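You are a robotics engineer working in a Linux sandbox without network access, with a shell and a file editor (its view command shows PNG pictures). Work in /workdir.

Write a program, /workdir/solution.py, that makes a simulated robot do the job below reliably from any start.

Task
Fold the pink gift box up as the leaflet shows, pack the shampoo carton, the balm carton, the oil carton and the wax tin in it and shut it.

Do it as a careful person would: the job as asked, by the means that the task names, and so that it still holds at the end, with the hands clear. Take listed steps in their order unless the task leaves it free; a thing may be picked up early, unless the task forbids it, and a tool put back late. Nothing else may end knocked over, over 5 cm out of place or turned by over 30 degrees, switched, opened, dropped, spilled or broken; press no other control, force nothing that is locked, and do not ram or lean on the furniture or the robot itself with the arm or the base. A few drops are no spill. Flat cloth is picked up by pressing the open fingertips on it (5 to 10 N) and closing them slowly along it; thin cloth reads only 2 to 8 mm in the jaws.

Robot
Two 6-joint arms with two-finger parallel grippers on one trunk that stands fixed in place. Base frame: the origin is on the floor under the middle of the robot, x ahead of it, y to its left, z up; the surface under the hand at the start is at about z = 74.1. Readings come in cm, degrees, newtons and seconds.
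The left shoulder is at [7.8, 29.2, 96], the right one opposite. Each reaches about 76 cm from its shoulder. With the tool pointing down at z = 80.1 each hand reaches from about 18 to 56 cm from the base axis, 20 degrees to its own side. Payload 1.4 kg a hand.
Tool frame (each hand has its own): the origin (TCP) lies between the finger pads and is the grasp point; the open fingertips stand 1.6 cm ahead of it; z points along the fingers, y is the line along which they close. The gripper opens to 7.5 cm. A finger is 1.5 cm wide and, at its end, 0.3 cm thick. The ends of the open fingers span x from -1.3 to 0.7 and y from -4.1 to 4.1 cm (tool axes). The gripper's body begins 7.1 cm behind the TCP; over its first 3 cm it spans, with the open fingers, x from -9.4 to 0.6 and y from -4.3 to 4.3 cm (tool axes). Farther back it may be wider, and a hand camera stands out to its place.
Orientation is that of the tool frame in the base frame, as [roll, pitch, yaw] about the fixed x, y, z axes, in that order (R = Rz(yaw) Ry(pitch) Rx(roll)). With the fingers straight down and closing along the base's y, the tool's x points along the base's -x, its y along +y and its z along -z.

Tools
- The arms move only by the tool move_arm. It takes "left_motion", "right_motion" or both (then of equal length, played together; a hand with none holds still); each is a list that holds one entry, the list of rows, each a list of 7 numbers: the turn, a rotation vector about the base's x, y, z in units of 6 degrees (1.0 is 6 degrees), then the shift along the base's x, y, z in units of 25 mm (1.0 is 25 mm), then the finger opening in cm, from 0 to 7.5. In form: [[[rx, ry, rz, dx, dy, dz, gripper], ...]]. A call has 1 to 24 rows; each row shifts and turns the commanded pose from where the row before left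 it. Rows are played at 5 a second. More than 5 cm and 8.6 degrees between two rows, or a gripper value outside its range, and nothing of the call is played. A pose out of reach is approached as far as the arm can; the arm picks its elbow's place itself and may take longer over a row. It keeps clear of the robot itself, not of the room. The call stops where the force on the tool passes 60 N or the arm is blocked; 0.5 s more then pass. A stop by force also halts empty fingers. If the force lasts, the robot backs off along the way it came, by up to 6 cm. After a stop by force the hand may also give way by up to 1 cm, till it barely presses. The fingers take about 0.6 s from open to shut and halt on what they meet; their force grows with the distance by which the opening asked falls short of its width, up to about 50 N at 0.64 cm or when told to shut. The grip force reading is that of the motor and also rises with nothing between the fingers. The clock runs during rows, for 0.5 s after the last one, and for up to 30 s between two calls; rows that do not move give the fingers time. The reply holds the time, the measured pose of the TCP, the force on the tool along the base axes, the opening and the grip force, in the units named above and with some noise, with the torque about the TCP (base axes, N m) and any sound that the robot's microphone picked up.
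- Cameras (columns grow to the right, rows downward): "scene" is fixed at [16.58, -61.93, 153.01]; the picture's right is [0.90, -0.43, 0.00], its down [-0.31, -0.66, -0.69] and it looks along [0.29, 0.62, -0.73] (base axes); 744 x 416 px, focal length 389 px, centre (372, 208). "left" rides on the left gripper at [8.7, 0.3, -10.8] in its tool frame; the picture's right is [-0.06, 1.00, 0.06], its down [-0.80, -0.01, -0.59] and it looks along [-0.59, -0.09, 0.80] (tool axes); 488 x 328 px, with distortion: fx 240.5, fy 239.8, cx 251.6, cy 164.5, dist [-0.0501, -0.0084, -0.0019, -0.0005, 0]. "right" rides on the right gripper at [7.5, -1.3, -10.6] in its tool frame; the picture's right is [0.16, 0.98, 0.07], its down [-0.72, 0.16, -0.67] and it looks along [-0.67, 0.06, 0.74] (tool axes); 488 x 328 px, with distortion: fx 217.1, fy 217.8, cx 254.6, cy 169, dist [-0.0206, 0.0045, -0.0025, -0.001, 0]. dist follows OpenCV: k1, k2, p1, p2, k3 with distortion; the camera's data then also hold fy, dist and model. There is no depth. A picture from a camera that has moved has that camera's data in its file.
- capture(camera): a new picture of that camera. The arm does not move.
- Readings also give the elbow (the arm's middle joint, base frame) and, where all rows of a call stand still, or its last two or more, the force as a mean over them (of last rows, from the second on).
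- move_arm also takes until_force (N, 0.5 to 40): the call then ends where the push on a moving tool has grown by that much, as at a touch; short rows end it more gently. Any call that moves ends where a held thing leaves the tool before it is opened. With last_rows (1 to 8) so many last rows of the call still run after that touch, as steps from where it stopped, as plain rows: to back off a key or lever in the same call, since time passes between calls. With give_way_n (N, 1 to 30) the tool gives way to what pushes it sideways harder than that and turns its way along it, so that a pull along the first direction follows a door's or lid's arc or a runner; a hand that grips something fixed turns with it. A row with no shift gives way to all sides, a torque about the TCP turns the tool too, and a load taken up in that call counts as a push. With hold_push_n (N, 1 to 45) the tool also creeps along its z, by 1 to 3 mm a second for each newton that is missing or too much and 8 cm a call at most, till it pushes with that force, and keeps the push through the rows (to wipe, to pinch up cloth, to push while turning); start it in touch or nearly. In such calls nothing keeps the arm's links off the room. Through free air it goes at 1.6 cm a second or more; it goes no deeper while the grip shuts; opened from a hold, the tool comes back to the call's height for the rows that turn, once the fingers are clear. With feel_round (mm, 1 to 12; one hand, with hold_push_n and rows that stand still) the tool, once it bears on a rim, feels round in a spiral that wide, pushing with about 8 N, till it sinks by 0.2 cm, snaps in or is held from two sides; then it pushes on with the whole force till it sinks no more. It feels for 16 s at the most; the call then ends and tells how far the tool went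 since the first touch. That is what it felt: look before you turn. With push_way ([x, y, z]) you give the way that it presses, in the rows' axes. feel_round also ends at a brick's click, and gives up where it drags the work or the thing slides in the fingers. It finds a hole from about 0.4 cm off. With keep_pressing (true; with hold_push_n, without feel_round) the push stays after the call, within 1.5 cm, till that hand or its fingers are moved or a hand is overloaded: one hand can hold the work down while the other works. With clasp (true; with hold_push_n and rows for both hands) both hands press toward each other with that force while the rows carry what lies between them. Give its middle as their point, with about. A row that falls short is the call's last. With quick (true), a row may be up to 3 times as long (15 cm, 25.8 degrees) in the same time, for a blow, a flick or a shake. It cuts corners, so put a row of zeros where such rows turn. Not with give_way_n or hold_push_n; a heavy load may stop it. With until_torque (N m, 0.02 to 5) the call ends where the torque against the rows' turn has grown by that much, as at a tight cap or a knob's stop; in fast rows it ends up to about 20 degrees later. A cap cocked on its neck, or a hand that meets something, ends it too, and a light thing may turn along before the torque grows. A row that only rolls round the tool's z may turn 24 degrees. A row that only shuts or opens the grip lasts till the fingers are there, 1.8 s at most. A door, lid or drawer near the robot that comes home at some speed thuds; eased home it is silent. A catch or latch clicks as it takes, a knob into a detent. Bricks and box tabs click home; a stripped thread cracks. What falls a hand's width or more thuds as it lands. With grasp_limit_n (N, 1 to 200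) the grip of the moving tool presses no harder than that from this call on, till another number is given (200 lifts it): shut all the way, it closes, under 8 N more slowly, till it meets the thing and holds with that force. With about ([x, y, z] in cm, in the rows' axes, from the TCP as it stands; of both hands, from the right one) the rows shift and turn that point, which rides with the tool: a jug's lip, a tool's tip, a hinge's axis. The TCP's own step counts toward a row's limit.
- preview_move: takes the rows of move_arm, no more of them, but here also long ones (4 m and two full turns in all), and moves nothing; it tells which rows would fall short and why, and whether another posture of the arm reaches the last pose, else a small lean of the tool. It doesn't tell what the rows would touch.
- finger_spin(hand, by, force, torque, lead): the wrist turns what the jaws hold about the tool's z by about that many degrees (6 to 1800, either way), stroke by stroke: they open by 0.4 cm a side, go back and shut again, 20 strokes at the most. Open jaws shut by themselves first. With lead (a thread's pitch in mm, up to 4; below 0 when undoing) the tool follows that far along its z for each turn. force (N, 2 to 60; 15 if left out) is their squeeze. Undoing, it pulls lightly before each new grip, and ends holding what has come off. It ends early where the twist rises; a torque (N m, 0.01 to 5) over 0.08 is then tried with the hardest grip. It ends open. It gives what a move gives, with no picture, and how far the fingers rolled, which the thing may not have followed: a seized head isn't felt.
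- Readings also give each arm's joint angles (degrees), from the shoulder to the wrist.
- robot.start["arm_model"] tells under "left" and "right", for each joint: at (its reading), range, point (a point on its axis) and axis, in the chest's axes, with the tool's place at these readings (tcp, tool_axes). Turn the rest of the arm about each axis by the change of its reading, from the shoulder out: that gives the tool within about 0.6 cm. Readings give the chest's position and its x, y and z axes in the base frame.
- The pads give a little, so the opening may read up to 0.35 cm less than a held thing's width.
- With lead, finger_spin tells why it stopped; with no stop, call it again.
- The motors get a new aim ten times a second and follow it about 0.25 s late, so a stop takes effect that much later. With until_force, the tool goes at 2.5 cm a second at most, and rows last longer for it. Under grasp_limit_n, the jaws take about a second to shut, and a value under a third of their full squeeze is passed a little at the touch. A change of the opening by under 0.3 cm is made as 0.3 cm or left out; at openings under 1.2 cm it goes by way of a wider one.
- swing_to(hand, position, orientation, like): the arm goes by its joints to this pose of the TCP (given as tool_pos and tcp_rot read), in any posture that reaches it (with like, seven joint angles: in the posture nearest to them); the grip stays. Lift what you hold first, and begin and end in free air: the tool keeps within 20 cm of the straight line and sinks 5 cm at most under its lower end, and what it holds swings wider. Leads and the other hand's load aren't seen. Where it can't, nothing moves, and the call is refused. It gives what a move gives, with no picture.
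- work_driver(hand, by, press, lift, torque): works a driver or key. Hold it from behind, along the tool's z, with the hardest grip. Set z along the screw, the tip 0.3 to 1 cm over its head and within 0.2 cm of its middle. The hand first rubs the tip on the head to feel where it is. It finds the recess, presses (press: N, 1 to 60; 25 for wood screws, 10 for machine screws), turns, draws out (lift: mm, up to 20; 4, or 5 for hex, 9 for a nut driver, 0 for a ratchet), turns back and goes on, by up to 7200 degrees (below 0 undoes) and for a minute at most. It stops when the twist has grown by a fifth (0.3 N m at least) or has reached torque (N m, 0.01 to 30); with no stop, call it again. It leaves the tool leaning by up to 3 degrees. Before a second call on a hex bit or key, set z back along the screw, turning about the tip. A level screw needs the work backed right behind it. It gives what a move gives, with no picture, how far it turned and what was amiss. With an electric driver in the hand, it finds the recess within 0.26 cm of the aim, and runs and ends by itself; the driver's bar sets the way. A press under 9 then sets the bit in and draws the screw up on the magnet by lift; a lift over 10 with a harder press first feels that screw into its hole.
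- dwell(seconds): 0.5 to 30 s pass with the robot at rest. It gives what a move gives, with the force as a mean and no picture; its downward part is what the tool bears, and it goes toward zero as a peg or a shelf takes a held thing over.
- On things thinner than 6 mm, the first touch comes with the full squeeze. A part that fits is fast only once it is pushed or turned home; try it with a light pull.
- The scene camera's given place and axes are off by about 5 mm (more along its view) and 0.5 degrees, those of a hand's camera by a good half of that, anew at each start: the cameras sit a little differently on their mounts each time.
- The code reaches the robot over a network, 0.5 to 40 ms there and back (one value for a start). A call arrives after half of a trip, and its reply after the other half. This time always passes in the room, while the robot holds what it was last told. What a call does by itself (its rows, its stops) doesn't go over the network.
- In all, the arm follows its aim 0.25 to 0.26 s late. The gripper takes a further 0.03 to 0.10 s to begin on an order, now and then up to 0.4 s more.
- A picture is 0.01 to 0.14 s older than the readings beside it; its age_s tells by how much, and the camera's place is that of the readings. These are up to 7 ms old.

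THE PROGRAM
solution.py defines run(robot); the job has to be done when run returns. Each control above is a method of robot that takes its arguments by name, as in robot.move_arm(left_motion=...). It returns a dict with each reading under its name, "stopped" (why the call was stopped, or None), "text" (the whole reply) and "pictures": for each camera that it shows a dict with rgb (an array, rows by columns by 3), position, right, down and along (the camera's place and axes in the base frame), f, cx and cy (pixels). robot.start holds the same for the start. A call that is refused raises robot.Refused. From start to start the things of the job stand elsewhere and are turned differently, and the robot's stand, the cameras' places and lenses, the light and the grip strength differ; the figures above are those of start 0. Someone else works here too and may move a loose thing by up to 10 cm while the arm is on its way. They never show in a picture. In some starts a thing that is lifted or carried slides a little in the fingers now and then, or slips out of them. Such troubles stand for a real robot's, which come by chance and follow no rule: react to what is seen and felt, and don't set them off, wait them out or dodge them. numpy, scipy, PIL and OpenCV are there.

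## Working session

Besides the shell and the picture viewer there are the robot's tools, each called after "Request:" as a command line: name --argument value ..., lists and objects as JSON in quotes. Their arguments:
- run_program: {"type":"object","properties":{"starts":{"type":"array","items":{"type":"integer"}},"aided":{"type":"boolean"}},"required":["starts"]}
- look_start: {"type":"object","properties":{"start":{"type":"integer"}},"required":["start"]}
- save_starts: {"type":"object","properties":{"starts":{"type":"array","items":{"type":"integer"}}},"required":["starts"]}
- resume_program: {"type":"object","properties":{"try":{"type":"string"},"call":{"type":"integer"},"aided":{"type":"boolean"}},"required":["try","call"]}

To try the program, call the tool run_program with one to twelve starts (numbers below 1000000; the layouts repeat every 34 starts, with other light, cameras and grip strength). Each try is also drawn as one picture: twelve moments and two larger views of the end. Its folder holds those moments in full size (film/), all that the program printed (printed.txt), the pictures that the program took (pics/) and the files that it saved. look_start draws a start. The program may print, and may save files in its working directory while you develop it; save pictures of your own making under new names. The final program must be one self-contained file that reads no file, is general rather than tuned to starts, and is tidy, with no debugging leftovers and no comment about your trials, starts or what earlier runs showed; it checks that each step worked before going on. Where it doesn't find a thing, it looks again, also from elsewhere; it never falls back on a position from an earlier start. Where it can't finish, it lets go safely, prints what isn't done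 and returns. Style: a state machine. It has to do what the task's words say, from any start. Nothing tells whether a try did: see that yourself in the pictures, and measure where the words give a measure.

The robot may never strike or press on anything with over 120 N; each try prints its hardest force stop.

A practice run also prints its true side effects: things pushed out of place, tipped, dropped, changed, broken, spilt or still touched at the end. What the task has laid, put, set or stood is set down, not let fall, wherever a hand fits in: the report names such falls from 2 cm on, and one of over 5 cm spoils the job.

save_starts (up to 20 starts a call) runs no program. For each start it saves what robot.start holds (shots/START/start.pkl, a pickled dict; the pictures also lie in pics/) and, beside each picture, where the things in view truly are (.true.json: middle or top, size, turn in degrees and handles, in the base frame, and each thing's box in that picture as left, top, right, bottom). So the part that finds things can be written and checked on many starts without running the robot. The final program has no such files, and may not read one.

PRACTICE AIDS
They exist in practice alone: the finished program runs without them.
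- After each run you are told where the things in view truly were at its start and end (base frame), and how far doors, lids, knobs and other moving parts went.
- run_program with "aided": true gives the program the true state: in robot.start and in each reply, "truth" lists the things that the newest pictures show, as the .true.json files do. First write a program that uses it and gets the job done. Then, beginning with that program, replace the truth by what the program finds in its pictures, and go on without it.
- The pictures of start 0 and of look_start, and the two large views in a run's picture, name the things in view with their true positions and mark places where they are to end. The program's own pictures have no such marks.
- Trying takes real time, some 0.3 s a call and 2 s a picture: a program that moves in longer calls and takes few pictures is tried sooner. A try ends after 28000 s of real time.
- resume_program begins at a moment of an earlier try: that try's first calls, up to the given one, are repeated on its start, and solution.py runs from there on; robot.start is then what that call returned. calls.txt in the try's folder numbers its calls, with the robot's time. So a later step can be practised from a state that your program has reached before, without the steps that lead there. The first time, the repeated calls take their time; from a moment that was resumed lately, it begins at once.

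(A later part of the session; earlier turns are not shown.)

```bash
cd /workdir && ls && wc -l src/*.py dev/*.py && cat src/a_geom.py src/b_blank.py
```

```text
__pycache__
b.sh
dev
mk.py
o.sh
pics
runs
shots
solution.py
src
start0
v
  184 src/a_geom.py
  118 src/b_blank.py
   97 src/c_view.py
  177 src/d_world.py
  261 src/e_rig.py
  291 src/f_fold.py
   37 dev/cam.py
    8 dev/ed.py
  147 dev/exp_lib.py
  103 dev/hook.py
   77 dev/kin.py
  106 dev/model.py
   10 dev/mont.py
   22 dev/t2.py
   12 dev/tools.py
   79 dev/track0.py
   21 dev/x1.py
   18 dev/x2.py
   17 dev/xl.py
 1785 total
"""Fold the pink gift box as its leaflet shows, pack the four goods in it and shut it.

Lengths are in cm, angles in degrees, forces in newtons.
"""
import itertools
import re
from collections import namedtuple

import cv2
import numpy as np
from scipy.spatial.distance import cdist
from scipy.spatial.transform import Rotation

# ---------------------------------------------------------------- geometry

EX, EY, EZ = np.eye(3)
RAD = np.pi / 180
DOWN = np.diag([-1.0, 1.0, -1.0])


def sin(deg):
    return np.sin(np.radians(deg))


def cos(deg):
    return np.cos(np.radians(deg))


def heading(v):
    return np.degrees(np.arctan2(v[1], v[0]))


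def wrap(deg, period=360):
    return (deg + period / 2) % period - period / 2


def norm(v):
    return np.linalg.norm(v, axis=-1)


def unit(v):
    return np.asarray(v, float) / norm(v)


def rot(axis, deg):
    """Turn about a unit axis; an array of angles gives an array of matrices."""
    x, y, z = axis
    K = np.array([[0, -z, y], [z, 0, -x], [-y, x, 0]], float)
    deg = np.asarray(deg, float)[..., None, None]
    return np.eye(3) + sin(deg) * K + (1 - cos(deg)) * (K @ K)


def rotvec(R):
    return np.degrees(Rotation.from_matrix(R).as_rotvec())


def pose(R=np.eye(3), p=(0, 0, 0)):
    T = np.zeros(R.shape[:-2] + (4, 4))
    T[..., :3, :3], T[..., :3, 3], T[..., 3, 3] = R, p, 1
    return T


def nudge(six):
    return pose(cv2.Rodrigues(np.radians(six[3:]))[0], six[:3])


def inv(T):
    return pose(T[:3, :3].T, -T[:3, :3].T @ T[:3, 3])


def apply(T, points):
    return np.asarray(points, float) @ T[:3, :3].T + T[:3, 3]


def corners_of(block):
    return apply(block[0], list(itertools.product(*zip(*block[1:]))))


def top_of(block):
    return corners_of(block)[:, 2].max()


def block_distance(points, T, low, high):
    p = apply(inv(T), points)
    out = np.maximum(low - p, p - high)
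    return norm(np.maximum(out, 0)) + np.minimum(out.max(-1), 0)


# ---------------------------------------------------------------- the arms

HANDS = ("left", "right")
SIDE = {"left": 1, "right": -1}
OTHER = {"left": "right", "right": "left"}
JOINT_LOW = np.array([-148.0, -88.0, 28.0, -88.0, 2.0, -118.0])
JOINT_HIGH = np.array([173.0, 118.0, 175.0, 88.0, 178.0, 118.0])
STIFFNESS = np.array([80.0, 80.0, 80.0, 10.0, 10.0, 10.0]) * RAD   # N m for each degree
STICTION = np.array([0.12, 0.38, 0.28, 0.22, 0.2, 0.22])           # how far a joint trails its command
GEAR_GIVE = 0.07                                                   # unread give, as a share of the read one
WIDE = 7.5


def frames(hand, q):
    """Poses of the six joints and the tool; q may hold many postures."""
    s, q = SIDE[hand], np.asarray(q, float)
    links = ((-s * EZ, 0, (6, 30 * s, 96)), (EY, 0, (2, 0, 0)), (EY, 90, (0, 0, 26.4)),
             (EY, 90, (24.5, 0, 6)), (s * EX, 90, (0, 0, -7.4)), (s * EZ, 0, (0, 0, 0)))
    chain = [np.eye(4)]
    for j, (axis, zero, offset) in enumerate(links):
        chain.append(chain[-1] @ pose(rot(axis, q[..., j] - zero), offset))
    return np.stack(chain[1:] + [chain[-1] @ pose(DOWN, (-4.4, 0, -16.63))], -3)


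def fk(hand, q):
    return frames(hand, q)[..., 6, :, :]


def joint_axes(hand, q):
    """Each joint's axis and a point on it."""
    s, F = SIDE[hand], frames(hand, q)[:6]
    return np.einsum("nij,nj->ni", F[:, :3, :3], [-s * EZ, EY, EY, EY, s * EX, s * EZ]), F[:, :3, 3]


def ik(hand, T):
    s = SIDE[hand]
    wrist = apply(T, (-4.4, 0, -16.63)) - (6, 30 * s, 96)
    M = rot(EZ, -heading(wrist)) @ T[:3, :3] @ DOWN
    pitch = heading((M[2, 2], M[0, 2]))
    roll = np.degrees(np.arcsin(np.clip(-M[1, 2], -1, 1)))
    out, up = norm(wrist[:2]) - 2 + 7.4 * sin(pitch), wrist[2] + 7.4 * cos(pitch)
    a, b = 26.4, np.hypot(24.5, 6)
    stretch = (out * out + up * up - a * a - b * b) / (2 * a * b)
    bend = np.degrees(np.arccos(np.clip(stretch, -1, 1))) - 60 * max(stretch - 1, 0)
    shoulder = heading((up, out)) - heading((a + b * cos(bend), b * sin(bend)))
    elbow = bend + heading((24.5, 6))
    return np.array([-s * heading(wrist), shoulder, elbow, 180 + pitch - shoulder - elbow,
                     90 + s * roll, s * heading((M[1, 1], M[1, 0]))])


def joint_margin(q):
    return np.minimum(q - JOINT_LOW, JOINT_HIGH - q).min(-1)


def arm_balls():
    """Balls that cover an arm: frame, place in it, radius, which finger carries it, and whether it is a finger's blade."""
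    balls = []
    for k in (1, -1):
        balls += [(6, x, k * y, z, r, k, 1) for x, y, z, r in (
            (-0.1, 0.1, 1.1, 0.5), (-0.5, 0.3, 0, 0.9), (-0.5, 0.5, -1.5, 1.0), (-2.2, 0.4, -1.6, 0.9),
            (-0.9, 1.1, -3.3, 1.4), (-3.4, 1.0, -3.6, 1.4))]
        balls += [(6, x, k * 2, -6.6, 1.7, k, 0) for x in (-1.1, -4.4, -7.8)]
        balls += [(6, x, k * 2.4, -8, 2.1, 0, 0) for x in (-1.6, -7.2)]
    balls += [(6, x, 0, z, r, 0, 0) for x, z, r in (
        (-1, -6.8, 1.4), (-7.8, -6.8, 1.4), (-4.4, -11.5, 3.2), (-4.4, -16.6, 3.5),
        (2.5, -13, 1.0), (6, -13, 1.0), (9.3, -12.2, 2.0))]
    balls += [(3, -4, 0, -7.4, 3.3, 0, 0), (3, -3, 0, -3.5, 3, 0, 0), (3, 0, 0, 0, 4, 0, 0)]
    balls += [(2, x, 0, 6, 3.5, 0, 0) for x in (4, 9, 14, 19)] + [(2, 0, 0, 0, 4.5, 0, 0)]
    return np.array(balls, float)


BALLS = arm_balls()
RADII, BLADE = BALLS[:, 4], BALLS[:, 6] > 0


def ball_places(hand, q, grip):
    F = frames(hand, q)[..., BALLS[:, 0].astype(int), :3, :]
    local = BALLS[:, 1:4] + np.multiply.outer(grip / 2, np.outer(BALLS[:, 5], EY))
    return np.einsum("...ij,...j->...i", F[..., :3], local) + F[..., 3]


def pad(across=0.0):
    """A fingertip's corner on the camera's side, so far from the middle along the closing line."""
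    return np.array([0.4, across, 1.6])


def tool_at(R, place, point=pad()):
    """The tool pose that brings this point of the tool to that place."""
    return pose(R, np.asarray(place, float) - R @ point)


def blade_corners(finger, grip):
    """Corners of the last 3 cm of a finger (1 or -1)."""
    return np.array([(x, finger * (grip / 2 + y), z) for x, y, z in (
        (0.45, 0, 1.6), (0.45, 0.26, 1.6), (-0.6, 0, 1.6), (-0.6, 0.26, 1.6),
        (0.45, 0, -1.4), (0.45, 1.15, -1.4), (-3.2, 0, -1.4), (-3.2, 0.5, -1.4))])


# ---------------------------------------------------------------- the blank
# Its own frame has the origin on the table under the floor's middle, and y toward the lid.

BOARD = 0.29
MID = BOARD / 2
HALF_X, HALF_Y, WALL = 9.16, 8.16, 4.72
Panel = namedtuple("Panel", "parent crease axis outline")


def blank_panels():
    def whole(half):
        return half + [(-x, y) for x, y in half[::-1]]

    panels = {
        "floor": (None, (0, 0), EX, whole([(HALF_X, -HALF_Y), (HALF_X, HALF_Y)])),
        "front": ("floor", (0, -HALF_Y), -EX, whole([(HALF_X, -12.88), (HALF_X, -HALF_Y)])),
        "rim": ("front", (0, -12.88), -EX, whole([(8.68, -13.54), (8.68, -12.88)])),
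        "inner": ("rim", (0, -13.54), -EX, whole([(3.4, -17.95), (3.4, -18.18), (6.75, -18.18), (6.75, -17.95),
                                                  (8.68, -17.95), (8.68, -13.54)])),
        "back": ("floor", (0, HALF_Y), EX, whole([(HALF_X, HALF_Y), (HALF_X, 12.87)])),
        "lid": ("back", (0, 12.87), EX, whole([(8.7, 12.87), (8.7, 28.16)])),
        "flap": ("lid", (0, 28.16), EX, whole([(8.2, 28.16), (7.0, 32.0)])),
    }
    for s, tag in ((1, "+"), (-1, "-")):
        for name, parent, crease, axis, outline in (
            ("side", "floor", (HALF_X, 0), -s * EY, [(HALF_X, -7.82), (13.9, -7.82), (13.9, 7.82), (HALF_X, 7.82)]),
            ("front ear", "side" + tag, (11.5, -7.82), -EX,
             [(9.36, -13.66), (12.55, -13.66), (13.72, -11.7), (13.72, -7.82), (9.36, -7.82)]),
            ("back ear", "side" + tag, (11.5, 7.82), EX,
             [(9.36, 7.82), (13.72, 7.82), (13.72, 11.3), (12.55, 13.1), (9.36, 13.1)]),
            ("wing", "lid", (8.7, 21.8), -s * EY,
             [(8.7, 13.5), (9.7, 13.85), (10.9, 15.0), (11.8, 16.3), (12.5, 17.7), (12.5, 26.0), (8.7, 27.45)]),
        ):
            panels[name + tag] = (parent, (s * crease[0], crease[1]), axis, [(s * x, y) for x, y in outline][::s])
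    return {name: Panel(parent, np.array([*crease, MID]), axis, np.array(outline, float))
            for name, (parent, crease, axis, outline) in panels.items()}


PANELS = blank_panels()
NAMES = list(PANELS)
SLOTS = [np.array([(x, -7.78), (x, -7.26), (x + 3.65, -7.26), (x + 3.65, -7.78)]) for x in (-6.9, 3.25)]


def lineage(name):
    return [name] + lineage(PANELS[name].parent) if name else []


CARRIES = np.array([[a in lineage(b) for b in NAMES] for a in NAMES])


def cell(xy):
    return np.clip(np.rint((xy + (16, 20)) * 20), 0, (639, 1079)).astype(np.int32)


def blank_map():
    """Raster of the flat blank: each cell holds its panel's number, or -1."""
    raster = np.full((1080, 640), -1, np.int32)
    for i, name in enumerate(NAMES):
        cv2.fillPoly(raster, [cell(PANELS[name].outline)], i)
    return cv2.fillPoly(raster, [cell(slot) for slot in SLOTS], -1)


BLANK_MAP = blank_map()


def panel_at(xy):
    ij = cell(xy)
    return BLANK_MAP[ij[..., 1], ij[..., 0]]


def edge_samples(step=0.6):
    """Points along all panel edges: panel number, place, outward direction, and whether the edge is a cut one."""
    rows = []
    for i, name in enumerate(NAMES):
        for loop in [PANELS[name].outline] + (SLOTS if name == "floor" else []):
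            for a, b in zip(loop, np.roll(loop, -1, 0)):
                n, out = int(round(norm(b - a) / step)), unit(b - a)[::-1] * (1, -1)
                for k in range(n):
                    p = a + (b - a) * (k + 0.5) / n
                    rows.append((i, *p, MID, *out, 0, panel_at(p + 0.09 * out) < 0))
    rows = np.array(rows)
    return rows[:, 0].astype(int), rows[:, 1:4], rows[:, 4:7], rows[:, 7] > 0


EDGE_PANEL, EDGE_PLACE, EDGE_OUT, EDGE_CUT = edge_samples()


def folded(box, angles):
    """Pose of each panel, from flat coordinates to the base frame."""
    poses = {}
    for name, (parent, crease, axis, _) in PANELS.items():
        R = rot(axis, angles.get(name, 0.0))
        poses[name] = poses[parent] @ pose(R, crease - R @ crease) if parent else box
    return poses


def crease_frame(name):
    """In flat coordinates: the origin is under the crease, x points out along the flat panel, z up."""
    _, crease, axis, _ = PANELS[name]
    return pose(np.column_stack([np.cross(EZ, axis), -axis, EZ]), crease * (1, 1, 0))


def panel_blocks(poses):
    return [(T, np.append(PANELS[name].outline.min(0), 0), np.append(PANELS[name].outline.max(0), BOARD))
            for name, T in poses.items()]


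def first_hit(poses, eye, targets):
    """For rays from the eye through the targets: how far along the first panel is met (1 at the target)."""
    T = np.array([poses[name] for name in NAMES])
    start = np.einsum("pji,pj->pi", T[:, :3, :3], eye - T[:, :3, 3])[:, None]
    way = (targets - eye) @ T[:, :3, :3]
    face = MID + MID * np.sign(start[..., 2] - MID)
    t = (face - start[..., 2]) / np.where(abs(way[..., 2]) < 1e-6, 1e-6, way[..., 2])
    hit = (t > 0) & (panel_at(start[..., :2] + t[..., None] * way[..., :2]) >= 0)
    return np.where(hit, t, np.inf).min(0)
```

```bash
cd /workdir && cat src/c_view.py src/d_world.py
```

```text
# ---------------------------------------------------------------- pictures

def sample(image, px):
    px = np.asarray(px, np.float32)
    return cv2.remap(image, px[..., 0], px[..., 1], cv2.INTER_LINEAR, borderMode=cv2.BORDER_REPLICATE)


class View:
    """One picture with its lens. T is the camera's pose as given; World.eye corrects it."""

    def __init__(self, camera, picture):
        self.camera = camera
        self.rgb = cv2.GaussianBlur(np.asarray(picture["rgb"], np.float32), (0, 0), 0.7)
        self.size = np.array(self.rgb.shape[1::-1])
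        u, _, vt = np.linalg.svd(np.column_stack([picture["right"], picture["down"], picture["along"]]))
        self.T = pose(u @ vt, picture["position"])
        self.f = np.array([picture["f"], picture.get("fy") or picture["f"]], float)
        self.centre = np.array([picture["cx"], picture["cy"]], float) - 0.5
        self.dist = np.zeros(5) if picture.get("dist") is None else np.asarray(picture["dist"], float)
        red, green, blue = cv2.split(self.rgb)
        self.pink = red - green - np.maximum(0, green - blue)
        self.bright = self.rgb.max(2)
        self.free = np.ones(self.pink.shape, np.uint8)
        self.read = self.bend = None

    def lens(self, P):
        """Pixels of points given in the camera's axes."""
        z = np.maximum(P[..., 2], 0.5)
        x, y = P[..., 0] / z, P[..., 1] / z
        k1, k2, p1, p2, k3 = self.dist
        r = np.minimum(x * x + y * y, 2.6)
        gain = 1 + r * (k1 + r * (k2 + r * k3))
        a, b = np.clip(x, -1.6, 1.6), np.clip(y, -1.6, 1.6)
        u = x * gain + 2 * p1 * a * b + p2 * (r + 2 * a * a)
        v = y * gain + p1 * (r + 2 * b * b) + 2 * p2 * a * b
        return np.stack([u, v], -1) * self.f + self.centre

    def project(self, eye, points):
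        return self.lens(apply(inv(eye), points))

    def shows(self, px):
        """Whether these pixels lie in the picture with no arm in front."""
        ij = np.clip(np.rint(px), 0, self.size - 1).astype(int)
        return ((px > 3) & (px < self.size - 4)).all(-1) & (self.free[ij[..., 1], ij[..., 0]] > 0)

    def hide_balls(self, eye, places, radii):
        ring = rot(EZ, np.arange(0, 360, 45))[:, :, 0]
        for p, r in zip(apply(inv(eye), places), radii):
            if p[2] > r:
                across = unit(np.cross(EY, p))
                self.hide(self.lens(p + r * ring[:, :2] @ [across, np.cross(unit(p), across)]))

    def hide(self, px):
        cv2.fillConvexPoly(self.free, cv2.convexHull(np.clip(px, -3000, 3000).astype(np.int32)), 0)


Edges = namedtuple("Edges", "panel place px normal length")


def visible_edges(view, eye, poses):
    """The edge samples at which this view should show pink giving way to something else."""
    T = np.array([poses[name] for name in NAMES])[EDGE_PANEL]
    R, origin = T[:, :3, :3], eye[:3, 3]
    middle = np.einsum("nij,nj->ni", R, EDGE_PLACE) + T[:, :3, 3]
    out = np.einsum("nij,nj->ni", R, EDGE_OUT)
    facing = ((origin - middle) * R[:, :, 2]).sum(1) / norm(origin - middle)
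    face = R[:, :, 2] * np.sign(facing)[:, None]
    place = middle + MID * face
    px = view.project(eye, place)
    along = view.project(eye, place + 0.6 * np.cross(face, out)) - px
    length = norm(along) + 1e-6
    normal = along[:, ::-1] * (-1, 1) / length[:, None]
    depth = apply(inv(eye), place)[:, 2]
    k = np.flatnonzero((depth > 3) & (abs(facing) > 0.12) & view.shows(px))
    k = k[(1 - first_hit(poses, origin, place[k])) * depth[k] < 0.3]
    beyond = place[k] + (2.5 * depth[k] / view.f[0])[:, None] * normal[k] @ eye[:3, :2].T
    cut_width = ((view.project(eye, place[k] - BOARD * face[k]) - px[k]) * normal[k]).sum(1)
    k = k[np.isinf(first_hit(poses, origin, beyond)) | (EDGE_CUT[k] & (cut_width > 1.4))]
    return Edges(EDGE_PANEL[k], place[k], px[k], normal[k], length[k])


def find_edges(view, edges, reach):
    """How far along each normal the nearest drop in pink lies (pixels), and whether there is one."""
    far = int(2 * np.max(reach)) + 4
    steps = np.arange(-far, far + 1)
    lines = edges.px[:, None] + steps[None, :, None] * edges.normal[:, None]
    pink = sample(view.pink, lines)
    level = max(np.percentile(pink.max(1), 65), 15)
    pink = np.minimum(pink, 1.3 * level) / level
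    drop = pink[:, :-2] - pink[:, 2:]
    score = drop * view.shows(lines[:, 1:-1]) * np.exp(-0.5 * (steps[1:-1] / (np.reshape(reach, (-1, 1)) + 1)) ** 2)
    score[:, 1:-1] *= (drop[:, 1:-1] >= drop[:, 2:]) & (drop[:, 1:-1] >= drop[:, :-2]) & (drop[:, 1:-1] > 0.17)
    i, j = np.arange(len(drop)), score[:, 2:-2].argmax(1) + 2
    a, b, c = drop[i, j - 1], drop[i, j], drop[i, j + 1]
    return steps[j + 1] + np.clip(0.5 * (c - a) / np.maximum(2 * b - a - c, 1e-3), -0.5, 0.5), score[i, j] > 0


# ---------------------------------------------------------------- what is known

class World:
    """A Kalman filter over the box's pose, its crease angles, and the errors of the arms and cameras."""

    BOX = np.arange(4)                                  # x, y, table height, yaw
    CREASE = {name: 3 + i for i, name in enumerate(NAMES) if i}
    OFFSET = {"left": np.arange(18, 24), "right": np.arange(24, 30)}
    PLAY = {"left": np.arange(30, 36), "right": np.arange(36, 42)}
    MOUNT = {"left": np.arange(42, 48), "right": np.arange(48, 54), "scene": np.arange(54, 60)}
    PLAY_SD = np.array([0.2, 0.2, 0.22, 0.3, 0.3, 0.25])

    def __init__(self, mounts):
        self.mounts = mounts
        self.x = np.zeros(60)
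        self.x[2] = 74.0
        sd = np.full(60, 0.1)
        sd[self.BOX] = 2, 2, 0.9, 4
        sd[self.MOUNT["scene"]] = 0.5, 0.5, 0.9, 0.5, 0.5, 0.5
        for hand in HANDS:
            sd[self.OFFSET[hand]] = 1.0, 1.3, 1.8, 2.8, 2.2, 2.5
            sd[self.PLAY[hand]] = self.PLAY_SD
            sd[self.MOUNT[hand]] = 0.25, 0.25, 0.4, 0.3, 0.3, 0.3
        self.P = np.diag(sd ** 2)
        self.goods = {}

    def box(self, x=None):
        x = self.x if x is None else x
        return pose(rot(EZ, x[3]), x[:3])

    def angle(self, name):
        return self.x[self.CREASE[name]]

    def poses(self, x=None, changes=()):
        x = self.x if x is None else x
        return folded(self.box(x), {**{name: x[i] for name, i in self.CREASE.items()}, **dict(changes)})

    def joint_error(self, hand, q, x=None):
        """By how much the unloaded joints truly differ from their readings."""
        x = self.x if x is None else x
        error = x[self.OFFSET[hand]] + x[self.PLAY[hand]]
        error[3] -= 0.9 * sin(q[1] + q[2] + q[3] - 180)
        return error

    def eye(self, view, x=None):
        x = self.x if x is None else x
        T = view.T
        if view.camera in HANDS:
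            q = view.read + view.bend + self.joint_error(view.camera, view.read, x)
            T = fk(view.camera, q) @ self.mounts[view.camera]
        return T @ nudge(x[self.MOUNT[view.camera]])

    def expect(self, name, angle, sd):
        i = self.CREASE[name]
        self.x[i], self.P[i, :], self.P[:, i] = angle, 0, 0
        self.P[i, i] = sd ** 2

    def loosen_box(self, shift, turn):
        self.P[[0, 1, 3], [0, 1, 3]] += shift ** 2, shift ** 2, turn ** 2

    def arm_moved(self, hand, degrees, load):
        i, keep = self.PLAY[hand], 0.95 * np.exp(-degrees / 40)
        self.x[i] *= keep
        self.P[i, :] *= keep
        self.P[:, i] *= keep
        self.P[i, i] += (1 - keep ** 2) * (self.PLAY_SD + 0.06 * abs(load)) ** 2

    def measure(self, J, miss, sd):
        gain = self.P @ J.T @ np.linalg.inv(J @ self.P @ J.T + np.eye(len(J)) * sd ** 2)
        self.x = self.x + gain @ miss
        self.P = self.P - gain @ J @ self.P

    def sight_fingers(self, view, grip):
        """Corrects a hand camera's mount by where its picture shows the two fingertips."""
        i, J, miss = self.MOUNT[view.camera], [], []
        for finger in (1, -1):
            def corners(six):
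                return view.project(self.mounts[view.camera] @ nudge(six), blade_corners(finger, grip))
            px = corners(self.x[i])
            origin = np.rint(px[0]).astype(int) - (14, 8)
            shape = np.full((28 * 8, 29 * 8), 255, np.uint8)
            cv2.fillConvexPoly(shape, cv2.convexHull(np.rint((px - origin) * 8 + 3.5).astype(np.int32)), 0)
            shape = cv2.GaussianBlur(cv2.resize(shape, (29, 28), interpolation=cv2.INTER_AREA), (0, 0), 1)
            window = view.bright[origin[1] - 16:origin[1] + 44, origin[0] - 16:origin[0] + 45]
            match = cv2.matchTemplate(np.minimum(window, np.percentile(window, 60)), shape.astype(np.float32),
                                      cv2.TM_CCOEFF_NORMED)
            _, best, _, at = cv2.minMaxLoc(cv2.resize(match, None, fx=5, fy=5, interpolation=cv2.INTER_CUBIC))
            if best < 0.9:
                return False
            rows = np.zeros((2, len(self.x)))
            rows[:, i] = np.transpose([(corners(self.x[i] + 0.01 * u)[0] - px[0]) / 0.01 for u in np.eye(6)])
            J.append(rows)
            miss.append((np.array(at) - 2) / 5 - 16)
        self.measure(np.vstack(J), np.concatenate(miss), 0.6)
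        return True

    def edge_jacobian(self, view, x, eye, poses, edges):
        """How each edge sample moves along its normal with each unknown."""
        local = apply(inv(eye), edges.place)
        grad_local = np.stack([((view.lens(local + 0.01 * u) - edges.px) * edges.normal).sum(1) / 0.01
                               for u in np.eye(3)], 1)
        grad = grad_local @ eye[:3, :3].T

        def turned(axes, points):
            return RAD * (np.cross(edges.place, grad) @ axes.T - grad @ np.cross(axes, points).T)

        J = np.zeros((len(grad), len(x)))
        J[:, :3] = grad
        axes = np.array([EZ] + [poses[name][:3, :3] @ PANELS[name].axis for name in NAMES[1:]])
        points = np.array([apply(poses[name], PANELS[name].crease) for name in NAMES])
        J[:, 3:18] = turned(axes, points) * CARRIES[:, edges.panel].T
        J[:, self.MOUNT[view.camera]] = -np.hstack([grad_local, RAD * np.cross(local, grad_local)])
        if view.camera in HANDS:
            arm = -turned(*joint_axes(view.camera, view.read + self.joint_error(view.camera, view.read, x)))
            J[:, self.OFFSET[view.camera]] = J[:, self.PLAY[view.camera]] = arm
        return J

    def fit(self, views, start, skip=()):
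        """The estimate and its covariance that best match the edges in these views, but for the skipped panels."""
        counts = ~CARRIES[[NAMES.index(name) for name in skip]].any(0)
        x, prior = start.copy(), np.linalg.inv(self.P)
        H = prior
        for share in (1, 0.65, 0.4, 0.25, 0.14, 0.07, 0, 0):
            poses, parts = self.poses(x), []
            for view in views:
                eye = self.eye(view, x)
                edges = visible_edges(view, eye, poses)
                if len(edges.px) < 8:
                    continue
                J = self.edge_jacobian(view, x, eye, poses, edges)
                reach = np.maximum(1.5, share * np.minimum(1.5 * np.sqrt(((J @ self.P) * J).sum(1)), 24))
                miss, found = find_edges(view, edges, reach)
                parts.append((J, miss, reach, found * counts[edges.panel] * np.minimum(edges.length / 12, 0.7)))
            if not parts:
                break
            J, miss, reach, weight = map(np.concatenate, zip(*parts))
            step = np.zeros(len(x))
            for narrow in (1, 0.7, 0.5):
                w = weight / (1 + ((miss - J @ step) / (narrow * reach + 0.5)) ** 2) ** 2
                w /= np.maximum(1, 0.3 * reach) ** 2
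                H = prior + J.T @ (J * w[:, None])
                step = np.linalg.solve(H, J.T @ (w * miss) - prior @ (x - start))
            x += step
        P = np.linalg.inv(H)
        return x, (P + P.T) / 2

    def support(self, views, x, slack=1.5):
        """For each panel: the length of its edges (pixels) that the views bear out, and the length they should."""
        poses, hit, due = self.poses(x), np.zeros(len(NAMES)), np.zeros(len(NAMES))
        for view in views:
            edges = visible_edges(view, self.eye(view, x), poses)
            if len(edges.px):
                miss, found = find_edges(view, edges, slack)
                hit += np.bincount(edges.panel, edges.length * found * np.exp(-0.5 * (miss / slack) ** 2), len(NAMES))
                due += np.bincount(edges.panel, edges.length, len(NAMES))
        return hit, due

    def scan(self, views, x, name, angles):
        """The angle of this crease that the views bear out best."""
        x, scores = x.copy(), []
        for x[self.CREASE[name]] in angles:
            hit, due = self.support(views, x, 2.5)
            scores.append((hit - 0.4 * due).sum())
        return angles[int(np.argmax(scores))]

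    def observe(self, views, doubts):
        """Takes in the views; doubts gives the range of each crease whose angle is not known."""
        creases = [i for i in self.CREASE.values() if abs(self.x[i]) > 3]
        self.P[creases, creases] += 4
        if doubts:
            x = self.fit(views, self.x, doubts)[0]
            for name, (low, high) in doubts.items():
                x[self.CREASE[name]] = self.scan(views, x, name, np.arange(low, high + 1, 3.0))
                self.expect(name, x[self.CREASE[name]], 3)
        self.x, self.P = self.fit(views, self.x)
```

```bash
cd /workdir && cat src/e_rig.py
```

```text
# ---------------------------------------------------------------- moving

class Setback(Exception):
    """A step went wrong and may be tried again."""


class Step(namedtuple("Step", "T grip force point", defaults=((0, 0, 0), pad()))):
    """A true tool pose and an opening, with the force that this point of the tool is to exert there."""

    def raised(self, height):
        return Step(pose(p=(0, 0, height)) @ self.T, self.grip, point=self.point)

    def load(self, hand, q):
        """By how much the soft joints must be commanded beyond q to give that force."""
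        if not np.any(self.force):
            return np.zeros(6)
        axes, points = joint_axes(hand, q)
        return (np.cross(apply(self.T, self.point) - points, self.force) * axes).sum(1) / 100 / STIFFNESS


class Arm:
    def __init__(self, robot, hand, world):
        self.robot, self.hand, self.world = robot, hand, world
        self.sag, self.way = np.zeros(6), np.zeros(6)
        self.take(robot.start)
        self.grip = float(np.clip(self.width, 0, WIDE))
        self.command, self.aim, self.load = self.read, self.read, np.zeros(6)
        self.carrying = False

    @staticmethod
    def pose_read(reply, hand):
        return pose(Rotation.from_euler("xyz", reply[hand + "_tcp_rot"], degrees=True).as_matrix(),
                    reply[hand + "_tool_pos"])

    def take(self, reply):
        self.read = ik(self.hand, self.pose_read(reply, self.hand))
        self.width = reply[self.hand + "_grip_width"]
        self.squeeze = reply[self.hand + "_gripper_force"]
        self.force = np.array(reply[self.hand + "_ft_force"], float)

    def bend(self):
        lag = self.read - self.command
        return GEAR_GIVE * lag + 0.1 * np.tanh(lag / 0.2)

    def error(self):
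        return self.world.joint_error(self.hand, self.read)

    def joints(self):
        return self.read + self.bend() + self.error()

    def place(self):
        return fk(self.hand, self.joints())

    def balls(self):
        return ball_places(self.hand, self.joints(), self.width)

    def here(self):
        return Step(self.place(), self.grip)

    def orders_to(self, step, speed):
        """Commanded joints and openings that lead straight to the step, at most speed cm apart."""
        start, load, grip = fk(self.hand, self.aim + self.error()), self.load, self.grip
        turn = rotvec(step.T[:3, :3] @ start[:3, :3].T)
        shift = apply(step.T, step.point) - apply(start, step.point)
        more = step.load(self.hand, ik(self.hand, step.T)) - load
        n = int(max(norm(shift) / speed, (norm(turn) + norm(more)) / min(3 + 2 * speed, 7),
                    abs(step.grip - grip) / (2 * speed))) + 1
        orders = []
        for t in np.arange(1, n + 1) / n:
            R = cv2.Rodrigues(np.radians(t * turn))[0] @ start[:3, :3]
            q = ik(self.hand, tool_at(R, apply(start, step.point) + t * shift, step.point))
            aim = q - self.world.joint_error(self.hand, q)
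            self.way = np.clip(self.way + (aim - self.aim) / 0.15, -1, 1)
            self.aim, self.load, self.grip = aim, load + t * more, grip + t * (step.grip - grip)
            command = aim + (1 + GEAR_GIVE) * self.load - self.sag + STICTION * self.way
            orders.append((np.clip(command, JOINT_LOW - 1, JOINT_HIGH + 1), float(np.clip(self.grip, 0, WIDE))))
        return orders

    def play(self, orders, **options):
        """Plays as many orders as one call takes, and returns those that are left."""
        rows, owners = [], []
        for i, (command, grip) in enumerate(orders):
            before, after = fk(self.hand, [self.command, command])
            turn, shift = rotvec(after[:3, :3] @ before[:3, :3].T), after[:3, 3] - before[:3, 3]
            n = int(max(norm(turn) / 8.4, norm(shift) / 4.8)) + 1
            if len(rows) + n > 24:
                break
            rows += [[*(turn / 6 / n).tolist(), *(shift / 2.5 / n).tolist(), grip]] * n
            owners += [i] * n
            self.command = command
        reply = self.robot.move_arm(**{self.hand + "_motion": [rows]}, **options)
        self.take(reply)
        if "left the tool" in reply["text"] and not self.carrying:
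            self.command = self.read
            return orders[owners[int(re.search(r"in row (\d+)", reply["text"])[1]) - 1]:]
        if reply["stopped"] or "out of reach" in reply["text"]:
            self.aim, self.load = self.read, np.zeros(6)
            self.command = self.read if reply["stopped"] else self.command
            raise Setback(f"the {self.hand} arm was stopped")
        return orders[owners[-1] + 1:]

    def go(self, *steps, speed=1.0, rest=0, **options):
        read, load = self.read, self.load
        orders = [order for step in steps for order in self.orders_to(step, speed)]
        orders += orders[-1:] * rest
        while orders:
            orders = self.play(orders, **options)
        self.world.arm_moved(self.hand, max(abs(self.read - read) + 8 * abs(self.load - load)), self.load)

    def glide(self, *steps, speed=3.0, **options):
        """A move that ends in free air, and so shows how far the joints sag."""
        self.go(*steps, speed=speed, rest=1, **options)
        self.sag += np.clip(0.7 * (self.read - self.aim), -0.7, 0.7)

    def miss(self, step):
        return apply(self.place(), step.point) - apply(step.T, step.point)

    def settle(self, step, speed=1.5):
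        for _ in range(3):
            self.glide(step, speed=speed)
            if norm(self.miss(step)) < 0.15:
                break

    def follow(self, steps, push, most, stride=0.8):
        """Pushes along closely spaced steps, as hard as it takes up to a limit; tells whether it got to the end."""
        places = np.array([apply(step.T, step.point) for step in steps])
        ways = np.gradient(places, axis=0)
        along = np.append(0, np.cumsum(norm(np.diff(places, axis=0))))
        done, stalls = 0.0, 0
        while done < along[-1] - 0.5 * stride and stalls < 3:
            i = min(np.searchsorted(along, done + stride), len(steps) - 1)
            self.go(steps[i]._replace(force=steps[i].force + push * unit(ways[i])), speed=0.5)
            got = along[np.argmin([norm(self.miss(step)) for step in steps])]
            push = np.clip(push + 2.5 * (along[i] - got), 0, most)
            stalls, done = stalls + (push == most and got < done + 0.1), got
        return stalls < 3


class Rig:
    """Both arms and the cameras, and the room they have."""

    def __init__(self, robot):
        self.robot = robot
        self.world = World({hand: inv(Arm.pose_read(robot.start, hand)) @ View(hand, robot.start["pictures"][hand]).T
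                            for hand in HANDS})
        self.arms = {hand: Arm(robot, hand, self.world) for hand in HANDS}
        self.fence = None

    def picture(self, camera):
        view = View(camera, self.robot.capture(camera=camera)["pictures"][camera])
        if camera in HANDS:
            arm = self.arms[camera]
            view.read = arm.read = ik(camera, view.T @ inv(self.world.mounts[camera]))
            view.bend = arm.bend()
        eye = self.world.eye(view)
        for hand, arm in self.arms.items():
            view.hide_balls(eye, arm.balls(), RADII + (0.1 if hand == camera else 0.7))
            if camera == "scene":
                base, _, elbow = frames(hand, arm.joints())[:3, :3, 3]
                view.hide_balls(eye, np.vstack([np.linspace(base, elbow, 7), base - 6 * EZ]), [5] * 8)
        return view

    def look(self, cameras=(*HANDS, "scene"), doubts=None):
        views = [self.picture(camera) for camera in cameras]
        self.world.observe(views, doubts or {})
        return views

    def standing(self, but=None):
        """Blocks for the goods and for the panels that rise from the table, but for one and what it carries."""
        poses = {name: T for name, T in self.world.poses().items() if but not in lineage(name)}
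        blocks = [block for block in panel_blocks(poses) if top_of(block) > self.world.x[2] + 1]
        return blocks + [good.block() for name, good in self.world.goods.items() if name != but]

    def room(self, hand, steps, blocks=(), blades=False):
        """The least room (cm) that these steps leave to the joints' ends and to all around; and the arm's balls."""
        q = np.array([ik(hand, step.T) for step in steps])
        room = joint_margin(q - self.arms[hand].error()).min() / 3
        if room < -3:
            return room, None
        loads = np.array([step.load(hand, posture) for step, posture in zip(steps, q)])
        grips, pressing = np.array([step.grip for step in steps]), abs(loads).max(1) > 3
        balls = ball_places(hand, q, grips)
        swept = np.concatenate([balls, ball_places(hand, (q + loads)[pressing], grips[pressing])])
        height = balls[..., 2] - self.world.x[2]
        gaps = [room, joint_margin(q + loads - self.arms[hand].error()) / 3, (25 - abs(loads)) / 2,
                (swept[..., 0] - RADII - np.interp(swept[..., 2], (90, 100), (16, 14)))[:, BALLS[:, 0] == 6],
                (height - RADII)[:, ~BLADE], 0.25 * height - apply(inv(self.fence), balls)[..., 0] - RADII]
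        gaps += [(block_distance(balls, *block) - RADII)[:, blades | ~BLADE] + 1 for block in blocks]
        return min(np.min(gap) for gap in gaps), swept

    @staticmethod
    def apart(balls, others):
        """The room between two arms, over any number of postures of each."""
        a, b = balls.reshape(-1, 3), others.reshape(-1, 3)
        return (cdist(a, b) - np.resize(RADII, len(a))[:, None] - np.resize(RADII, len(b))).min() - 3

    def rank(self, options, blocks=(), blades=False):
        """Options (cost, hand, steps, payload) as (room, cost, hand, balls, payload), the best first."""
        ranked = [(*self.room(hand, steps, blocks, blades), cost, hand, payload) for cost, hand, steps, payload in options]
        ranked = [(room, cost, hand, balls, payload) for room, balls, cost, hand, payload in ranked if room > -1]
        return sorted(ranked, key=lambda option: option[1] - self.comfort(option[0]))

    @staticmethod
    def comfort(room):
        return -6 * np.exp(-room)

    def choose(self, works, holds):
        """The best pair of ranked options that go with each other, and how good it is."""
        best = (-np.inf, None, None)
        for room, cost, hand, balls, work in works:
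            for room2, cost2, hand2, balls2, hold in holds:
                score = self.comfort(room) + self.comfort(room2) - cost - cost2
                if score <= best[0]:
                    break
                if hand2 != hand:
                    score += self.comfort(self.apart(balls, balls2) / 2)
                    best = max(best, (score, work, hold), key=lambda pair: pair[0])
        return best

    def over(self, step):
        """The step, lifted clear of all that stands on the table."""
        tops = [top_of(block) for block in self.standing()]
        lift = min(max(tops + [self.world.x[2] + 3]), self.world.x[2] + 9) + 2.5 - apply(step.T, pad())[2]
        return step.raised(max(lift, 0))

    def parked(self, hand):
        return Step(pose(DOWN, (32, 36 * SIDE[hand], self.world.x[2] + 19)), self.arms[hand].grip)

    def route(self, hand, start, goal):
        """Steps from one pose to another by the joints, never sinking below the lower end."""
        a, b = ik(hand, start.T), ik(hand, goal.T)
        shares = np.linspace(0, 1, int(abs(b - a).max() / 12) + 2)
        steps = [Step(fk(hand, a + t * (b - a)), start.grip + t * (goal.grip - start.grip)) for t in shares]
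        heights = np.array([apply(step.T, pad())[2] for step in steps])
        return [step.raised(max(min(heights[[0, -1]]) - z, 0)) for step, z in zip(steps, heights)]

    def travel(self, **goals):
        """Brings the hands to these steps in free air, one at a time, by the shortest way with room."""
        blocks, best = self.standing(), (-np.inf, [])
        for parks in ((), ("left",), ("right",), HANDS, HANDS[::-1]):
            for order in itertools.permutations(goals):
                now, legs, room = {hand: arm.here() for hand, arm in self.arms.items()}, [], np.inf
                for hand, goal in [(hand, self.parked(hand)) for hand in parks] + [(hand, goals[hand]) for hand in order]:
                    steps, still = self.route(hand, now[hand], goal), now[OTHER[hand]]
                    free, balls = self.room(hand, steps[1:], blocks, True)
                    if balls is not None:
                        free = min(free, self.apart(balls, ball_places(OTHER[hand], ik(OTHER[hand], still.T), still.grip)) / 2)
                    room, now[hand] = min(room, free), goal
                    legs.append((hand, steps[1:]))
                score = self.comfort(room) - 0.1 * sum(len(steps) for _, steps in legs)
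                if set(parks) <= set(goals) and score > best[0]:
                    best = (score, legs)
        for hand, steps in best[1]:
            if len(steps) > 1 or not np.allclose(steps[0].T, self.arms[hand].place(), atol=0.05, rtol=0.02):
                self.arms[hand].glide(*steps, speed=4.0)

    def lift(self, *hands):
        for hand in hands:
            self.arms[hand].glide(self.over(self.arms[hand].here()), speed=2.0)
```

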